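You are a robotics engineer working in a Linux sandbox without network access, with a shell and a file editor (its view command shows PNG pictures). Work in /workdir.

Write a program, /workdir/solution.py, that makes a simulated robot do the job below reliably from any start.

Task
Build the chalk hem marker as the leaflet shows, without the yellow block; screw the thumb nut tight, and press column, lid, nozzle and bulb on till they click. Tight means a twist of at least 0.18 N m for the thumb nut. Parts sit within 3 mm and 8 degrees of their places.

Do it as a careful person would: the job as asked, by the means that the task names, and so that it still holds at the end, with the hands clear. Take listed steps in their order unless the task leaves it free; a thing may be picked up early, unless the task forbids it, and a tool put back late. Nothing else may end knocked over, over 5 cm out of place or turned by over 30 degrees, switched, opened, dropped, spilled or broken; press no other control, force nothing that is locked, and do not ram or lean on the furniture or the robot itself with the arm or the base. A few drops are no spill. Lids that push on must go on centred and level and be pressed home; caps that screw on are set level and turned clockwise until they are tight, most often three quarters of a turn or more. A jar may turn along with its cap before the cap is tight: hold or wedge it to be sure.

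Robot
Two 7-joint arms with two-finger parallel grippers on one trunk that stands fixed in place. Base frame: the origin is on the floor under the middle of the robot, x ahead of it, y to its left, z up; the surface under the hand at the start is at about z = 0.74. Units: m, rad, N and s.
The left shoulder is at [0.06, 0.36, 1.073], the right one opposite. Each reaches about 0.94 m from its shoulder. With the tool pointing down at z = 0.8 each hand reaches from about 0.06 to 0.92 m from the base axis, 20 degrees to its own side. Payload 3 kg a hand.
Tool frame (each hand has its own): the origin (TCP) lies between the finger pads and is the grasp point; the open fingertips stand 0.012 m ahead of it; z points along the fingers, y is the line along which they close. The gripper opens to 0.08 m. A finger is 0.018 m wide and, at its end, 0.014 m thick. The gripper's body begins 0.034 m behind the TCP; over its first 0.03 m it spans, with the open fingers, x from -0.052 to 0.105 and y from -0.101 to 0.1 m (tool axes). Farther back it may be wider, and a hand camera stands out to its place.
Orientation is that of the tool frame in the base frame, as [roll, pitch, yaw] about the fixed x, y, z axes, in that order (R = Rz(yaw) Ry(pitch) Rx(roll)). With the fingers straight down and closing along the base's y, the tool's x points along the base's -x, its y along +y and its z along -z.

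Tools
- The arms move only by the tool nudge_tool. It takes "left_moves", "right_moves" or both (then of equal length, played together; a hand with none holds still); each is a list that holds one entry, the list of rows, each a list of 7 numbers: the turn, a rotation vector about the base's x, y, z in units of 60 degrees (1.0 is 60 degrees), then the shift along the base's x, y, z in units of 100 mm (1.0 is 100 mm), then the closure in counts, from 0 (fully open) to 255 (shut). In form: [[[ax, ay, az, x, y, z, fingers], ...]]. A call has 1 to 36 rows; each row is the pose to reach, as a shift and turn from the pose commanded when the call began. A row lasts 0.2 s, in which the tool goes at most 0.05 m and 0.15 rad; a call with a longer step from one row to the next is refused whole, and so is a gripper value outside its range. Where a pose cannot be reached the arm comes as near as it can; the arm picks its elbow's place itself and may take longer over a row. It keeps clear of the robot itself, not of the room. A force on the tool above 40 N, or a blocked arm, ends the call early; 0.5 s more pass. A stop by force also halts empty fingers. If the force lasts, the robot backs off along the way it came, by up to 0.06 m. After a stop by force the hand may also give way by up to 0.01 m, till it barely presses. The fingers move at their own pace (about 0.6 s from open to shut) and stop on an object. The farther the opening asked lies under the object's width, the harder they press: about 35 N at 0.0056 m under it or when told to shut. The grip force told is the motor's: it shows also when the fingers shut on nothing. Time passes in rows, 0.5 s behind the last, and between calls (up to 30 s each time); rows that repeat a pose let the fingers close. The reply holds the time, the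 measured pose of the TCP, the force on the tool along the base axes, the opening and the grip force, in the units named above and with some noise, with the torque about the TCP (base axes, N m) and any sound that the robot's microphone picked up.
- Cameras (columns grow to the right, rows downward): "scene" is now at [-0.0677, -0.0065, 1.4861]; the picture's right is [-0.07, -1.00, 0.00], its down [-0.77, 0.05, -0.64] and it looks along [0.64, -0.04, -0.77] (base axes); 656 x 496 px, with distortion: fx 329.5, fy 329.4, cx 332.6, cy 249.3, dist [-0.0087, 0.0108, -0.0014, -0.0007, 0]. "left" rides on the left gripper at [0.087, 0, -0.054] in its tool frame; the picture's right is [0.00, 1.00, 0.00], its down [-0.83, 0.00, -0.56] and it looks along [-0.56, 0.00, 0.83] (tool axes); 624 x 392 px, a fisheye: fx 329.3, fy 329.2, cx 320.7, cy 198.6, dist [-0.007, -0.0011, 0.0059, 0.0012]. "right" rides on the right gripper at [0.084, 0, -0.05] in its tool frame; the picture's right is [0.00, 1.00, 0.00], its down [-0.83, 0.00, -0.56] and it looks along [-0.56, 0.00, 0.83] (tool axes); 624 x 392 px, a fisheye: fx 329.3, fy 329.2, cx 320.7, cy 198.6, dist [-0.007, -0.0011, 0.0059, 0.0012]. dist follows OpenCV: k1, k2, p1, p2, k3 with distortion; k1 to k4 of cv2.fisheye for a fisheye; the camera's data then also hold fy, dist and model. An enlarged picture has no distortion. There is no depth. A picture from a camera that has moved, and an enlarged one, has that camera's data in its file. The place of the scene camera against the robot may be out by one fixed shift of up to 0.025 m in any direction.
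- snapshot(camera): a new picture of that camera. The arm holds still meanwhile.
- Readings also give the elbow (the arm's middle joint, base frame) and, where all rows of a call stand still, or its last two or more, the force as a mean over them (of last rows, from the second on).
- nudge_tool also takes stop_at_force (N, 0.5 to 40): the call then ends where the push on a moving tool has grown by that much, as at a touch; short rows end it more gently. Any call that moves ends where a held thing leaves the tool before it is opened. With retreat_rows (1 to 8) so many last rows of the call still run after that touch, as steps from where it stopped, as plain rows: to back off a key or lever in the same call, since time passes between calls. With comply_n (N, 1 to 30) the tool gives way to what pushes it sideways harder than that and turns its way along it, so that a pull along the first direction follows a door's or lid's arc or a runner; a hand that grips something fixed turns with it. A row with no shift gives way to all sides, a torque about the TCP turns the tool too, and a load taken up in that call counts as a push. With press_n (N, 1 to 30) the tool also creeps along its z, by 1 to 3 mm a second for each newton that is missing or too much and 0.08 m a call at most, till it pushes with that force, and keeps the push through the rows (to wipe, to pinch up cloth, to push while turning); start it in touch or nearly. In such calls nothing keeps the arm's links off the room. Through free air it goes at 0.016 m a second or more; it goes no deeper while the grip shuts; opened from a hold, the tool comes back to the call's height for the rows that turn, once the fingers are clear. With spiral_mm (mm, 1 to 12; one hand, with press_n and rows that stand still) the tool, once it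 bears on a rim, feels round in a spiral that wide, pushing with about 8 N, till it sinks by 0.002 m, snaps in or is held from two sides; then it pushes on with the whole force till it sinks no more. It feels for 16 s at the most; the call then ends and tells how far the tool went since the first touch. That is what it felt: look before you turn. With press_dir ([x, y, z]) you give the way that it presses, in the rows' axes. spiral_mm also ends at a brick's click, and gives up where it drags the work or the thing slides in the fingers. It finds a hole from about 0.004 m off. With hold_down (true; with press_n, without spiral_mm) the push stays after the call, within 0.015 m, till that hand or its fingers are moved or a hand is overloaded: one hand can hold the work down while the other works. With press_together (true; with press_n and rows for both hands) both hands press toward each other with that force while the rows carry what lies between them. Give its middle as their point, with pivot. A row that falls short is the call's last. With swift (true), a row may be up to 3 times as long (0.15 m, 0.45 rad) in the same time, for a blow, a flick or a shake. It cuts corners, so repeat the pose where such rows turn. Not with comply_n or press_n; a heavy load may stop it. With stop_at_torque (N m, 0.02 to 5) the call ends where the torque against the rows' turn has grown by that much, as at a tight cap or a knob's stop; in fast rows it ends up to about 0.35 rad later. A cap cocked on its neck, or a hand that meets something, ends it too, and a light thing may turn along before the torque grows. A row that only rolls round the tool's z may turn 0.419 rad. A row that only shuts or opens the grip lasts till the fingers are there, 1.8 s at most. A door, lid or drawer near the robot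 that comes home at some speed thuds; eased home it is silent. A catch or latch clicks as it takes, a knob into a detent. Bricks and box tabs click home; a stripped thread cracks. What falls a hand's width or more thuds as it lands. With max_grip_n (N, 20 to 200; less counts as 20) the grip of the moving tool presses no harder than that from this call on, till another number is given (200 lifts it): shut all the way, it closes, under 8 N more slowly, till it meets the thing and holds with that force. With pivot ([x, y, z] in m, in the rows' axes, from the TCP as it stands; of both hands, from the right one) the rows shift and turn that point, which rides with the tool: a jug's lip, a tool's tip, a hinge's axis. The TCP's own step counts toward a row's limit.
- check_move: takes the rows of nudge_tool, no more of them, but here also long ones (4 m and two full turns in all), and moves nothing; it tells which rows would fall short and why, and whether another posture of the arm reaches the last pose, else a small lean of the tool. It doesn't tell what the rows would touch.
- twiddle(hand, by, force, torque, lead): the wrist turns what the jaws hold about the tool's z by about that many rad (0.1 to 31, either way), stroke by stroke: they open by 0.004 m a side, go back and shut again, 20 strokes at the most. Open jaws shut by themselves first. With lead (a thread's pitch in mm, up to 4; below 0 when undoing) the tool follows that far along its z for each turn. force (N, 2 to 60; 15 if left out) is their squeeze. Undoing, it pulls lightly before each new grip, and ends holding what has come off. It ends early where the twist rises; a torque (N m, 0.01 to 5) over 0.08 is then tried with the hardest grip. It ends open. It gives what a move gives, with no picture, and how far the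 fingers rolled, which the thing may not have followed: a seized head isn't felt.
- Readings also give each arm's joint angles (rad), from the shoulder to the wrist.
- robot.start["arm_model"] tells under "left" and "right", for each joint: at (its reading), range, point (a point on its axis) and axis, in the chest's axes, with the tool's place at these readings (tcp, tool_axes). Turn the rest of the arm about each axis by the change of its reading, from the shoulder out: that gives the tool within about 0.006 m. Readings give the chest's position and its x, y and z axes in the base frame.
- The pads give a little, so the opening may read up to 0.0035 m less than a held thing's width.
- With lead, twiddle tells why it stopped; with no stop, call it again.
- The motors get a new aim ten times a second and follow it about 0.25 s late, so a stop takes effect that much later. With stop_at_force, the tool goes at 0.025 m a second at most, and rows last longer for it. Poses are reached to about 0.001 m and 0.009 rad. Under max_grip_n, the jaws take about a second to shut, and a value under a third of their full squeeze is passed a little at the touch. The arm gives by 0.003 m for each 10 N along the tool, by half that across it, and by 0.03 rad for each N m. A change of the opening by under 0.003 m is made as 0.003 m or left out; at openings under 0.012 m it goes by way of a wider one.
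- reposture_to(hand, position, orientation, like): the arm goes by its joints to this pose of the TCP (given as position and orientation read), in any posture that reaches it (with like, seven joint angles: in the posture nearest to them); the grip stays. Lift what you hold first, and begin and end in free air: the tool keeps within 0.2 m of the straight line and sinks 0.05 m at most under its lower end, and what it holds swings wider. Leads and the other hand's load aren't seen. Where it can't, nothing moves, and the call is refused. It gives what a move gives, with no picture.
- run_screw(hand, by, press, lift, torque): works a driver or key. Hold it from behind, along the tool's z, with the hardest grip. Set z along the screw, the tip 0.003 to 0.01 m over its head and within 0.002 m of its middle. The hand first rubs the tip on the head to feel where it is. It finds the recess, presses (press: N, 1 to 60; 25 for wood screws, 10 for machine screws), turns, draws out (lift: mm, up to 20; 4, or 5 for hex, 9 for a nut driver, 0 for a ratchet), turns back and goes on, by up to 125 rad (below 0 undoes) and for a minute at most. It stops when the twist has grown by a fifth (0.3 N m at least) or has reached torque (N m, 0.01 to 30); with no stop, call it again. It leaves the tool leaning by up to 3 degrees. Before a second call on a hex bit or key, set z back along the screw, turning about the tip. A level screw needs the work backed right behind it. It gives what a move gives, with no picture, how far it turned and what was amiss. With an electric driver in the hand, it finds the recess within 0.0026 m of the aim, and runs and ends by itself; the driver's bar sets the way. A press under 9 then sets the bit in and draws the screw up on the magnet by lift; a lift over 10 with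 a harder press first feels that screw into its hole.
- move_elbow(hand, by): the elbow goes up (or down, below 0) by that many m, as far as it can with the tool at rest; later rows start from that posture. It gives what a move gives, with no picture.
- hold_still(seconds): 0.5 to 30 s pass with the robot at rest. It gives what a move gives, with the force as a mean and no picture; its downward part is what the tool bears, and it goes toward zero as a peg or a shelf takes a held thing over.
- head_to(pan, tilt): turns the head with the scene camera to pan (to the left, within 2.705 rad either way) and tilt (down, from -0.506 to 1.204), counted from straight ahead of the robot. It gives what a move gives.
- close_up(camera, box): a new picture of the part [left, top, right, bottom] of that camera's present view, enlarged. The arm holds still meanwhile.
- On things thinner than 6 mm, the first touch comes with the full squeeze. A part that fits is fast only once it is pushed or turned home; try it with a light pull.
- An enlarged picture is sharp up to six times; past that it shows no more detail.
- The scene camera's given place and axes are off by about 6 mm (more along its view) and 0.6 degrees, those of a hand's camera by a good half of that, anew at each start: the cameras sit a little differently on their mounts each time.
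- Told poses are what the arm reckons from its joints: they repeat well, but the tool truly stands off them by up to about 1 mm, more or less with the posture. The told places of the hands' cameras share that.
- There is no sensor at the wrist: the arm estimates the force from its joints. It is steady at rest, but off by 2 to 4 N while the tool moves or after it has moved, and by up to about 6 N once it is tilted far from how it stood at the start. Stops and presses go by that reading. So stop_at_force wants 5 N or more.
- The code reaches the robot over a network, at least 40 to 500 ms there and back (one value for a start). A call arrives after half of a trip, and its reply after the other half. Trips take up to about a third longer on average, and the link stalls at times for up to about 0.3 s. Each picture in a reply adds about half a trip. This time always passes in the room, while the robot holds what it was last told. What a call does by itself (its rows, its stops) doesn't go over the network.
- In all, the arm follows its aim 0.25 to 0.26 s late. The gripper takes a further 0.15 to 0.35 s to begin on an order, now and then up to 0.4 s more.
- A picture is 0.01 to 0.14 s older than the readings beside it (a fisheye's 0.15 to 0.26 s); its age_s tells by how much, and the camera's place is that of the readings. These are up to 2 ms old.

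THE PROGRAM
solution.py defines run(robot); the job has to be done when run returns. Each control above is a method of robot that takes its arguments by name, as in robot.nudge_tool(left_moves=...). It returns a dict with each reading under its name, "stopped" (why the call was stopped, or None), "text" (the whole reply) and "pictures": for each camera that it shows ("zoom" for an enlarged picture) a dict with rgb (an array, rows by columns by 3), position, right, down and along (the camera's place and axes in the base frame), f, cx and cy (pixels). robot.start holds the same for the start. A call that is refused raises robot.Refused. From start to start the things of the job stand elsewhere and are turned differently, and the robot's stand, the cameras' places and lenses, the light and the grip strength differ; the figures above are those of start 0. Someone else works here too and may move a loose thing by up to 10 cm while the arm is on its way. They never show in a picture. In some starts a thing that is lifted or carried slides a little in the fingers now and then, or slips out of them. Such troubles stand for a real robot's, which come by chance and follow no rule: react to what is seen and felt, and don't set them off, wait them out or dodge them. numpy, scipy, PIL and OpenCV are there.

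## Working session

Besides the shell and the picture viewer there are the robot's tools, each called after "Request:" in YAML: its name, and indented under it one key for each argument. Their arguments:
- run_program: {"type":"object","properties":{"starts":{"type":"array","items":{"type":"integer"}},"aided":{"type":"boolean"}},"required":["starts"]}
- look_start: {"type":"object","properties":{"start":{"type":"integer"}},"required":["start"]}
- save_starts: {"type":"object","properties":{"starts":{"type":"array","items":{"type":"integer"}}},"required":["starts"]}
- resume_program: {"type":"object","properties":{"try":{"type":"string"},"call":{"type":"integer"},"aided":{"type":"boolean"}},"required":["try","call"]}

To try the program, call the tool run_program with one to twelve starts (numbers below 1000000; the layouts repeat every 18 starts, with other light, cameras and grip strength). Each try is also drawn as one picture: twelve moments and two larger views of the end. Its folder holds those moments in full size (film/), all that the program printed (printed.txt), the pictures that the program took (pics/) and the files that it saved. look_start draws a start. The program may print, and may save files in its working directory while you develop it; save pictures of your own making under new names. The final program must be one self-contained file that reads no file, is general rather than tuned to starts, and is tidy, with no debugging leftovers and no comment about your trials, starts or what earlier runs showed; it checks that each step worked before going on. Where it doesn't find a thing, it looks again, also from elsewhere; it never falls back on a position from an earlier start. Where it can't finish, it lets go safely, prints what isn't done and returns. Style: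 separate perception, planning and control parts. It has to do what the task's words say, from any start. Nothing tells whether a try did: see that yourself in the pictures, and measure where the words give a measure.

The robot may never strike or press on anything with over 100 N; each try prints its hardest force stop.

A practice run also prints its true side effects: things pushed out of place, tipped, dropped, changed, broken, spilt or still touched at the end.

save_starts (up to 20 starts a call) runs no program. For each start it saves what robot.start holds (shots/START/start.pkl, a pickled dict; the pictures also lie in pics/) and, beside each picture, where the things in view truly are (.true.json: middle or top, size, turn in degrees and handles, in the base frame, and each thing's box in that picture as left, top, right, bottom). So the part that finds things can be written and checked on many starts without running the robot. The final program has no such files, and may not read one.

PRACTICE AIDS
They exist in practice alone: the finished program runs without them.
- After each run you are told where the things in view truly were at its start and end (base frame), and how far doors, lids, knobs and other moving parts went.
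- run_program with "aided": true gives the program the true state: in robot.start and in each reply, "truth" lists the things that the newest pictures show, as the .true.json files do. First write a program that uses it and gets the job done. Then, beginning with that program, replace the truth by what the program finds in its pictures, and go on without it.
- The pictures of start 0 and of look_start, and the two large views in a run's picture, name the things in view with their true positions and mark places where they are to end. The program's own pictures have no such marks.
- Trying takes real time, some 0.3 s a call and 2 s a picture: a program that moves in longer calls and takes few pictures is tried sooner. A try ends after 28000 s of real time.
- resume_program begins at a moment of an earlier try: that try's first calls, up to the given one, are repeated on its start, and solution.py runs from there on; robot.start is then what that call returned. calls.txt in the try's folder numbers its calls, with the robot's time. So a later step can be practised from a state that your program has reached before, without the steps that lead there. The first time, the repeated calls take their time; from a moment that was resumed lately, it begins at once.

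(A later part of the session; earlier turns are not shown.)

```bash
cd /workdir && cat src/35_find.py
```

```text
# =============================================================================
# Perception: finding things
# =============================================================================

def mosaic(views):
    """One View of all that the first one shows, with the detail of the others (same camera pose)."""
    whole = copy.copy(views[0])
    scale = np.mean([view.f for view in views[1:]]) / whole.f
    whole.f, whole.centre, whole.size = whole.f * scale, whole.centre * scale, (whole.size * scale).astype(int)
    total, weights = 0, 0
    for k, view in enumerate(views):
        zoom = whole.f / view.f
        warp = np.c_[np.eye(2) * zoom, whole.centre - view.centre * zoom]
        inner = np.zeros(view.image.shape[:2], np.uint8)
        inner[2:-2, 2:-2] = 1
        weight = np.minimum(cv2.distanceTransform(inner, cv2.DIST_L1, 3), 20) * (1.0 if k else 1e-3) + (0 if k else 1e-6)
        weight = cv2.warpAffine(weight, warp, tuple(whole.size))[..., None] + 1e-9 * (k == 0)
        total = total + weight * cv2.warpAffine(view.image, warp, tuple(whole.size), borderMode=cv2.BORDER_REPLICATE)
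        weights = weights + weight
    whole.image = (total / weights).astype(np.float32)
    return whole


def without_lines(view, width):
    """The view without light lines thinner than so many pixels, such as the board's grid."""
    plain = copy.copy(view)
    plain.image = cv2.morphologyEx(view.image, cv2.MORPH_OPEN, np.ones((width, width)))
    return plain


def find_board(view):
    """The work board: a grey oblong on the lighter table. Gives its Fit."""
    cell = 0.005
    xs, ys = np.arange(0.1, 1.25, cell), np.arange(-0.85, 0.85, cell)
    grid = np.stack(np.broadcast_arrays(xs[:, None], ys, BOARD_TOP), -1)
    top = view.sample(view.project(grid))
    light = top.mean(2)
    table = np.median(top[light > np.percentile(light, 80)], 0)
    tint = top / table
    like = ramp(tint.mean(2), 0.9, 0.78) * ramp(tint.mean(2), 0.25, 0.4) * ramp(tint[..., 0] - tint[..., 2], 0.08, 0.03)
    offsets = np.stack(np.meshgrid(*[np.arange(-95, 96) * cell] * 2, indexing="ij"), -1)
    found = []
    for yaw in np.arange(-24, 25, 2) * DEG:
        beyond = (np.abs(offsets @ turn(yaw * Z)[:2, :2]) - BOARD_HALF).max(-1)
        kernel = np.where(np.abs(beyond) < 0.025, -np.sign(beyond), 0).astype(np.float32)
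        response = cv2.filter2D(like.astype(np.float32), -1, kernel)
        best = np.unravel_index(response.argmax(), response.shape)
        found.append((response[best], yaw, best))
    _, yaw, best = max(found)
    pose = frame(grid[best], turn(yaw * Z))
    view.grey = board_grey(view, World(pose))
    view = without_lines(view, 7)
    slack = [0.02] * 3 + [0.6 * DEG, 0.6 * DEG, 3 * DEG]
    return max((fit_pose(BOARD, shifted(pose, rise * ray), [view], slack, reach=0.015, prior=pose)
                for ray in [unit(view.camera[:3, 3] - pose[:3, 3])] for rise in (-0.025, 0, 0.025)),
               key=lambda fit: fit.support)


def board_grey(view, world):
    """The board's colour in a view, as a white balance for its camera."""
    spots = carry(world.board, [(x, y, 0) for x in np.linspace(-0.15, 0.15, 31) for y in np.linspace(-0.39, 0.39, 79)])
    pixels = view.project(spots)
    seen = view.inside(pixels) & ~hidden(view.camera[:3, 3], spots, world.bodies() + view.hand_bodies)
    return np.median(view.sample(pixels[seen][None])[0], 0) if seen.sum() > 30 else view.grey


def find_leaflet(view, world):
    """The leaflet's pose, by its print and then by the lines between its panels, and how well they show."""
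    light = view.image.mean(2)
    ink = np.minimum(cv2.morphologyEx(light, cv2.MORPH_BLACKHAT, np.ones((9, 9))) / light.clip(20), 0.15) / 0.15

    def best_pose(around, xs, ys, yaws, blur, inked, blank):
        poses = around @ np.array([frame((x, y, 0), rotation) for rotation in turn(yaws[:, None] * DEG * Z)
                                   for x in xs for y in ys])
        probes = carry(LEAFLET_SHEET, inked + blank)
        pixels = view.project(probes @ poses[:, :3, :3].transpose(0, 2, 1) + poses[:, None, :3, 3]).astype(np.float32)
        seen = cv2.remap(cv2.GaussianBlur(ink, (0, 0), blur), pixels[..., 0], pixels[..., 1], cv2.INTER_LINEAR)
        scores = seen[:, :len(inked)].mean(1) - seen[:, len(inked):].mean(1)
        return poses[scores.argmax()], scores.max()

    def lines(off):
        return [(0, y + off, z) for y in LEAFLET_COLUMNS for z in np.linspace(0.02, 0.27, 14)] \
            + [(0, y, z + off) for z in LEAFLET_ROWS for y in np.linspace(-0.195, 0.195, 22)]

    inside = [(0, y, z) for y in np.linspace(-0.2, 0.2, 16) for z in np.linspace(0.015, 0.29, 10)]
    around = [(0, y, z) for y in (-0.225, 0.225) for z in np.linspace(0.05, 0.29, 10)] \
        + [(0, y, 0.32) for y in np.linspace(-0.2, 0.2, 10)]
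    pose, _ = best_pose(shifted(world.board, -BOARD_THICKNESS * Z), np.arange(0.15, 0.42, 0.01),
                        np.arange(-0.3, 0.3, 0.01), np.arange(-28, 29, 4), 6, inside, around)
    steps = np.arange(-30, 31, 2) * MM
    return best_pose(pose, steps, steps, np.arange(-8, 8.1, 0.7), 1.2, lines(0), lines(5 * MM) + lines(-5 * MM))


@functools.lru_cache(None)
def attitudes(name):
    """The rotations in which a part can rest on a level top, in steps of yaw; upright ones first."""
    shape, symmetry = SHAPES[name], SYMMETRY[name]
    hull = ConvexHull(shape.corners)
    planes = hull.equations
    depth = -(planes[:, :3] @ shape.points.mean(0) + planes[:, 3])
    feet = shape.points.mean(0) + depth[:, None] * planes[:, :3]
    stable = np.flatnonzero((feet @ planes[:, :3].T + planes[:, 3]).max(1) < 1e-7)
    downs = [-Z]
    for down in planes[stable[np.argsort(depth[stable])], :3]:
        alike = spins(symmetry)[:, :3, :3] @ down
        if name in TWO_WAY_UP:
            alike = np.r_[alike, alike * (1, 1, -1)]
        if (alike @ np.array(downs).T).max() < np.cos(14 * DEG):
            downs.append(down)
    count = 4 * int(np.clip(shape.radius / (4 * MM), 5, 9))
    rotations = []
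    for down in downs:
        lay = turn(np.pi * X) if down[2] > 0.999 else swing(down, -Z)
        yaws = np.arange(count) * 2 * np.pi / count
        if abs(down[2]) > 0.999:
            yaws = yaws[:max(count // symmetry, 1)]
        rotations += [turn(yaw * Z) @ lay for yaw in yaws]
    return rotations


@dataclass
class Sighting:
    name: str
    pose: np.ndarray
    score: float
    worth: float    # the score with a bonus for explaining more of the picture

    @property
    def middle(self):
        return carry(self.pose, SHAPES[self.name].middle)


def rate(name, pose, view, others=()):
    """How well a picture bears out a part at a pose, from 0 to 1: by its edges, and by its colours."""
    shape = SHAPES[name]
    size = view.pixel_size(carry(pose, shape.middle))
    matches = Matches(shape, pose, view, others, max(3.0, 0.6 * MM / size))
    eye = view.camera[:3, 3]
    pick = np.flatnonzero((np.sum(shape.point_normals * unit(carry(inverse(pose), eye) - shape.points), 1) > 0.2)
                          & (shape.point_colours > 0))
    pick = pick[::len(pick) // 150 + 1]
    points = carry(pose, shape.points[pick] + 0.3 * MM * shape.point_normals[pick])
    pixels = view.project(points)
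    seen = view.inside(pixels) & ~hidden(eye, points, [(shape, pose), *others, *view.hand_bodies])
    if matches.count < 15 or seen.sum() < 0.15 * len(pick):
        return 0.0
    likeness = colour_likeness(view.sample(pixels[seen][None]) / view.grey)[0]
    fill = likeness[np.arange(seen.sum()), shape.point_colours[pick[seen]]].mean()
    line = matches.line
    beside = line.pixels + line.normals * max(2.5, 1.5 * MM / size)
    beside_points = eye + view.rays(beside) * size * view.f * 1.5
    free = line.rim & ~hidden(eye, beside_points, [(shape, pose), *others, *view.hand_bodies])
    spill = 0.0
    if free.any():
        likeness = colour_likeness(view.sample(beside[free][None]) / view.grey)[0]
        spill = likeness[:, COLOURS.index(MAIN_COLOUR[name])].mean() * (MAIN_COLOUR[name] != "cream")
    return float(matches.support(pose, max(1.0, 0.2 * MM / size)).mean() * np.sqrt(fill) * (1 - spill))


class Finder:
    """Looks for loose parts in one view: colour suggests places, templates poses, and fits decide."""

    CELL = 1.2 * MM     # the size of a pixel in the coarse search
    SLIDE = 14          # how many of them a template slides each way

    def __init__(self, view, world, focus):
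        self.view, self.world = view, world
        self.known = world.screens()
        self.zoom = min(view.pixel_size(focus) / self.CELL, 1.0)
        image = cv2.resize(view.image, None, fx=self.zoom, fy=self.zoom, interpolation=cv2.INTER_AREA)
        self.likeness = colour_likeness(image / view.grey)
        plain = cv2.morphologyEx(image, cv2.MORPH_OPEN, np.ones((3, 3))) / view.grey
        dx, dy = (cv2.Sobel(plain, -1, k, 1 - k, scale=0.125) for k in (1, 0))
        slopes = np.array([np.linalg.norm(dx * np.cos(a) + dy * np.sin(a), axis=2) for a in np.arange(8) * np.pi / 8])
        strongest = slopes.max(0)
        edges = (slopes / (strongest + 1e-6)) ** 4 * strongest / (strongest + 0.04) * (strongest > 0.012)
        edges = np.array([cv2.GaussianBlur(channel, (0, 0), 0.9) for channel in edges])
        self.maps = np.concatenate([edges, self.likeness.transpose(2, 0, 1)])
        self.open = self._open_ground()
        self.busy = cv2.dilate(((strongest > 0.04) & self.open).astype(np.uint8), np.ones((7, 7)))

    def _open_ground(self):
        """The pixels that show the table or a deck, and nothing else that is known already."""
        mask = np.zeros(self.likeness.shape[:2], np.uint8)
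        rows, columns = np.indices(mask.shape)
        ground = carry(inverse(self.world.board),
                       self.view.at_height(np.dstack([columns, rows]) / self.zoom, self.world.board[2, 3]))
        mask[(ground[..., 0] > -0.195) & (ground[..., 0] < 0.5) & (np.abs(ground[..., 1]) < 0.56)] = 1
        decks = [name for name in DECKS if "carriage" in self.world.poses]
        for shape, pose in self.world.bodies(decks) + self.view.hand_bodies:
            corners = carry(pose, shape.triangles)
            ahead = (carry(inverse(self.view.camera), corners)[..., 2] > 0.01).all(1)
            for triangle in (self.view.project(corners[ahead]) * self.zoom).round().astype(np.int32):
                cv2.fillConvexPoly(mask, triangle, 0)
        self.rim = cv2.dilate((np.abs(self.world.off_board(carry(self.world.board, ground)) - 0.002) < 0.006)
                              .astype(np.uint8), np.ones((3, 3))) > 0
        return cv2.erode(mask, np.ones((5, 5))) > 0

    def seeds(self, name, count):
        """Pixels about which the part's colour gathers."""
        shape, colour = SHAPES[name], COLOURS.index(MAIN_COLOUR[name])
        like = self.likeness[..., colour] * self.open
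        if MAIN_COLOUR[name] == "cream":
            like = like * self.busy * ~self.rim
        like = cv2.morphologyEx(like, cv2.MORPH_OPEN, np.ones((3, 3)))
        spread = np.clip(0.4 * shape.radius / self.CELL, 4, 14)
        mass = cv2.GaussianBlur(like, (0, 0), spread)
        side = 2 * int(2.2 * spread) + 1
        peaks = np.argwhere((mass == cv2.dilate(mass, np.ones((side, side)))) & (mass > 0.1))
        peaks = peaks[np.argsort(-mass[tuple(peaks.T)])][:count]
        return peaks[:, ::-1] / self.zoom

    def guesses(self, name, pixel):
        """Resting poses that put the part's colour at a pixel; at the board's edge also tipped over it."""
        shape, world = SHAPES[name], self.world
        tinted = shape.points[shape.point_colours == COLOURS.index(MAIN_COLOUR[name])].mean(0)
        for rotation in attitudes(name):
            height = (rotation @ tinted)[2] - (shape.corners @ rotation[2]).min()
            spot = self.view.at_height(pixel, world.board[2, 3] + height)
            tips = [np.eye(3)]
            if abs(world.off_board(spot)) < 0.7 * shape.radius + 5 * MM:
                local = carry(inverse(world.board), spot)[:2]
                axis = (np.abs(local) - BOARD_HALF).argmax()
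                hinge = np.cross(Z, world.board[:3, axis] * np.sign(local[axis]))
                most = np.arcsin(min(BOARD_THICKNESS / shape.radius, 0.5))
                tips += [turn(angle * hinge) for angle in np.arange(most, 6 * DEG, -14 * DEG)]
            for tip in tips:
                yield frame(spot - tip @ rotation @ tinted, tip @ rotation)
            for top, half in world.decks():
                spot = self.view.at_height(pixel, top[2, 3] + height)
                if np.all(np.abs(carry(inverse(top), spot)[:2]) < half):
                    yield frame(spot - rotation @ tinted, rotation)

    def grounded(self, name, pose):
        """The pose moved along the line of sight to where the part rests best, and how well it does."""
        ray = carry(pose, SHAPES[name].middle) - self.view.camera[:3, 3]
        lowest = carry(pose, SHAPES[name].corners)[:, 2].min() - self.world.board[2, 3]
        levels = np.r_[0, np.linspace(-BOARD_THICKNESS, 0, 4)[:-1],
                       [top[2, 3] - self.world.board[2, 3] for top, _ in self.world.decks()]]
        poses = [shifted(pose, (level - lowest) * ray / min(ray[2], -0.02)) for level in levels]
        poises = poise(name, poses, self.world)
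        best = (poises - 0.5 * np.abs(levels - lowest)).argmax()
        return poses[best], poises[best]

    def on_ray(self, pose, point, pixel):
        """The pose slid level till one of its points shows at a pixel."""
        now = carry(pose, point)
        return shifted(pose, self.view.at_height(pixel, now[2]) - now)

    def slid(self, name, pose, slide):
        """The best score of the part's template near a pose, and the pose where it has it."""
        shape, view = SHAPES[name], self.view
        line = outline(shape, pose, view, count=45)
        front = (shape.point_normals @ unit(carry(inverse(pose), view.camera[:3, 3])) > 0.2) & (shape.point_colours > 0)
        pick = np.flatnonzero(front)[::front.sum() // 30 + 1]
        if len(line.pixels) < 12:
            return 0.0, pose
        channels = np.r_[np.round(np.arctan2(line.normals[:, 1], line.normals[:, 0]) * 8 / np.pi).astype(int) % 8,
                         8 + shape.point_colours[pick]]
        pixels = np.r_[line.pixels, view.project(carry(pose, shape.points[pick]))]
        columns, rows = ((pixels + 0.5) * self.zoom - 0.5).round().astype(int).T
        shifts = np.arange(-slide, slide + 1)
        values = self.maps[channels[:, None, None], np.clip(rows[:, None] + shifts, 0, self.maps.shape[1] - 1)[..., None],
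                           np.clip(columns[:, None] + shifts, 0, self.maps.shape[2] - 1)[:, None]]
        weights = np.where(line.rim, 1.0, 0.5)
        scores = np.tensordot(weights / weights.sum(), values[:len(weights)], 1) * (0.2 + values[len(weights):].mean(0))
        row, column = np.unravel_index(scores.argmax(), scores.shape)
        pixel = view.project(carry(pose, shape.middle)) + shifts[[column, row]] / self.zoom
        return scores[row, column], self.on_ray(pose, shape.middle, pixel)

    def sighting(self, name, pixel):
        """The best Sighting of a part near a pixel."""
        shape, ranked = SHAPES[name], []
        slide = self.SLIDE + int(0.2 * shape.radius / self.CELL)
        for pose in self.guesses(name, pixel):
            score, pose = self.slid(name, pose, slide)
            ranked.append((score * usual(name, pose), pose))
        ranked = sorted(ranked, key=lambda entry: -entry[0])[:30]
        ranked = [(score, *self.grounded(name, pose)) for score, pose in ranked]
        ranked.sort(key=lambda entry: -entry[0] * entry[2])
        tried, found = [], []
        for score, pose, _ in ranked:
            if len(tried) == 6 or (tried and score < 0.6 * ranked[0][0]):
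                break
            if sum(angle_between(pose[:3, 2], other[:3, 2]) < 35 * DEG for other in tried) < (3 if found else 1):
                tried.append(pose)
                found.append(self.fitted(name, pose))
        return max(found, key=lambda sighting: sighting.worth)

    def fitted(self, name, pose):
        pose = fit_resting(name, pose, [self.view], self.world)
        score = rate(name, pose, self.view, self.known) * usual(name, pose) * poise(name, [pose], self.world)[0]
        return Sighting(name, pose, score, score * outline(SHAPES[name], pose, self.view, self.known).length ** 0.2)

    def again(self, name, pose):
        """The Sighting of a part that is thought to be near a pose."""
        return self.fitted(name, self.slid(name, pose, 8)[1])

    def search(self, names):
        """The best Sightings of the parts, no two in one place."""
        found = []
        for name in names:
            rivals = sum(MAIN_COLOUR[name] == MAIN_COLOUR[other] for other in SYMMETRY if other not in self.world.poses)
            found += [self.sighting(name, pixel) for pixel in self.seeds(name, rivals + 2)]
        chosen = {}
        for sighting in sorted(found, key=lambda s: -s.score):
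            if sighting.name not in chosen and sighting.score > SIGHTED and not any(
                    overlap(sighting, other) for other in chosen.values()):
                chosen[sighting.name] = sighting
        return chosen


SIGHTED, SURE = 0.35, 0.65      # scores from which a part counts as seen, and as seen well


def find_parts(view, world, names, focus):
    """Adds those of the parts that a view shows to the world: the large ones first, as they hide others."""
    sightings = {}
    large = [[name] for name in ("base", "column", "carriage") if name in names]
    for group in large + [[name for name in names if [name] not in large]]:
        for name, sighting in (Finder(view, world, focus).search(group) if group else {}).items():
            world.poses[name], sightings[name] = sighting.pose, sighting
            inside = world.off_board(sighting.middle) < -SHAPES[name].radius
            plain = inside and sighting.score > SURE and sighting.pose[2, 2] > 0.99 and lying_flat(name, sighting.pose, world) is not None
            (world.doubtful.discard if plain else world.doubtful.add)(name)
    return sightings


def locate(name, view, world):
    """The Sighting of a part in a view of its last known place, or None."""
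    finder = Finder(view, world.without([name]), world.middle(name))
    best = finder.again(name, world.poses[name])
    for other in finder.search([name]).values():
        if other.worth > best.worth * (1 if name in world.doubtful else 1.15):
            best = other
    return best if best.score > SIGHTED else None


def fit_freely(name, pose, view, world):
    """The Sighting of a part near a pose, with no thought of how it rests."""
    others = world.screens([name])
    fits = [fit_pose(SHAPES[name], pose, [view], [5 * MM] * 3 + [10 * DEG] * 3, others, reach) for reach in (2 * MM, 6 * MM)]
    score, pose = max(((rate(name, fit.pose, view, others), fit.pose) for fit in fits), key=lambda entry: entry[0])
    return Sighting(name, pose, score, score)


def anchored(pose, known, point, view, direction=Z):
    """A fitted pose, moved along the line of sight to one of its points till it agrees with a known one in a direction.

    A picture tells depth only by size, and that far less well than the place across it.
    """
    ray = unit(carry(pose, point) - view.camera[:3, 3])
    direction = ray if direction is None else direction
    miss, slope = direction @ (carry(known, point) - carry(pose, point)), direction @ ray
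    step = ray * miss * slope / (slope ** 2 + 0.1)
    return shifted(pose, step + direction * (miss - direction @ step))


def settled(name, pose):
    """The pose tipped into the nearest attitude in which the part can rest on a level top."""
    ups = np.array([rotation[2] for rotation in attitudes(name)]) @ spins(SYMMETRY[name])[:, :3, :3]
    ups = np.concatenate([ups, ups * (1, 1, -1)] if name in TWO_WAY_UP else [ups]).reshape(-1, 3)
    up = ups[(ups @ pose[2, :3]).argmax()]
    return turned(pose, swing(pose[:3, :3] @ up, Z), carry(pose, SHAPES[name].middle))


def lying_flat(name, pose, world):
    """The pose in which a part lies flat on the board or on the table, if it is close to this one; else None."""
    shape = SHAPES[name]
    rest = world.rested(shape, settled(name, pose))
    close = angle_between(rest[:3, 2], pose[:3, 2]) < 4 * DEG and abs((rest - pose)[2, 3]) < 3.5 * MM
    return rest if close and poise(name, [rest], world)[0] > 0.95 else None


def fit_held(name, hold, view, others):
    """Fits a part between the fingers, where it may have slid or swung. Gives a Fit in the tool's frame."""
    shape, tool = SHAPES[name], view.tool
    wobble = 5 * DEG if name == "bulb" else 1.5 * DEG
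    slack = [2 * MM, 0.7 * MM, 1.5 * MM, wobble, 5 * DEG, wobble]
    slips = [np.eye(4)] + [frame((x * MM, 0, z * MM), turn(swung * DEG * Y))
                           for x, z, swung in itertools.product((0, -5, 5), (0, 5), (0, -14, 14))][1:]
    best = Fit(tool @ hold)
    for slip in slips:
        fit = fit_pose(shape, tool @ slip @ hold, [view], slack, others, 3 * MM, axes=tool[:3, :3],
                       pivot=carry(inverse(hold), PAD_MIDDLE * Z))
        best = max(best, fit, key=lambda entry: entry.support)
        if best.support > SURE:
            break
    steady = anchored(best.pose, tool @ hold, np.zeros(3), view, None)
    slid = np.linalg.norm((steady - best.pose)[:3, 3]) > 2 * MM
    return replace(best, pose=inverse(tool) @ (best.pose if slid else steady))


def fit_built(name, pose, spot, view, others):
    """Fits a part of the marker, which keeps its height but may have been pushed; it is exact at the given spot."""
    point = carry(inverse(pose), spot)
    spin = 0.01 * DEG if SYMMETRY[name] == ROUND else 2 * DEG
    slack = [2 * MM, 2 * MM, 0.5 * MM, 0.4 * DEG, 0.4 * DEG, spin]
    fit = max((fit_pose(SHAPES[name], pose, [view], slack, others, reach, pivot=point) for reach in (2 * MM, 5 * MM)),
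              key=lambda fit: fit.support)
    found = anchored(fit.pose, pose, point, view)
    return replace(fit, pose=turned(found, swing(found[:3, 2], Z), carry(found, point)))


def calibrate_mount(views):
    """Where a hand's camera truly sits, from views of the open pads in the tool's frame. Gives a Fit of the mount."""
    told = views[0].mount
    fits = [fit_pose(OPEN_PADS, frame(depth * MM * told[:3, 2]), views, [0.006] * 6, reach=5 * MM,
                     prior=np.eye(4), pivot=told[:3, 3]) for depth in (-12, -6, 0, 6, 12)]
    best = max(fits, key=lambda fit: fit.support)
    return Fit(inverse(best.pose) @ told, best.support)


def overlap(first, second):
    """Whether two Sightings claim the same room."""
    a, b = (carry(s.pose, SHAPES[s.name].points[::3]) for s in (first, second))
    return max(np.mean(cKDTree(p).query(q)[0] < 4 * MM) for p, q in ((a, b), (b, a))) > 0.25


def usual(name, pose):
    """A little less than 1 for a pose in which such a part is seldom found."""
    if name in ("nozzle", "bulb"):
        return 1.0 if abs(pose[2, 2]) < 0.5 or pose[2, 2] > 0.97 else 0.85
    return 1.0 if pose[2, 2] > 0.75 else 0.85


def poise(name, poses, world):
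    """How well a part would rest at each pose, from 0.4 to 1: on the ground, and with its weight held."""
    shape, poses = SHAPES[name], np.array(poses)
    points = shape.probes @ poses[:, :3, :3].transpose(0, 2, 1)
    distances = world.over_ground(points + poses[:, None, :3, 3])
    gaps = distances.min(1)
    touching = distances < np.maximum(gaps, 0)[:, None] + 1.5 * MM
    arms = (points - (poses[:, :3, :3] @ shape.points.mean(0))[:, None])[..., :2] @ disc(1, 8).T
    overhang = -np.where(touching[..., None], arms, -1).max(1).min(1)
    return (1 - 0.4 * ramp(np.abs(gaps), 1 * MM, 6 * MM)) * (1 - 0.3 * ramp(overhang, 1.5 * MM, 6 * MM))


def fit_resting(name, pose, views, world):
    """Fits a loose part near a pose; away from the board's edge it keeps close to that pose's lean."""
    shape = SHAPES[name]
    at_edge = abs(world.off_board(carry(pose, shape.middle))) < shape.radius
    tip = 8 * DEG if at_edge else 2 * DEG
    slack = [5 * MM, 5 * MM, 1.5 * MM if at_edge else 0.8 * MM, tip, tip, 12 * DEG]
    return fit_pose(shape, pose, views, slack, world.screens([name]), 2 * MM + 0.06 * shape.radius).pose
```

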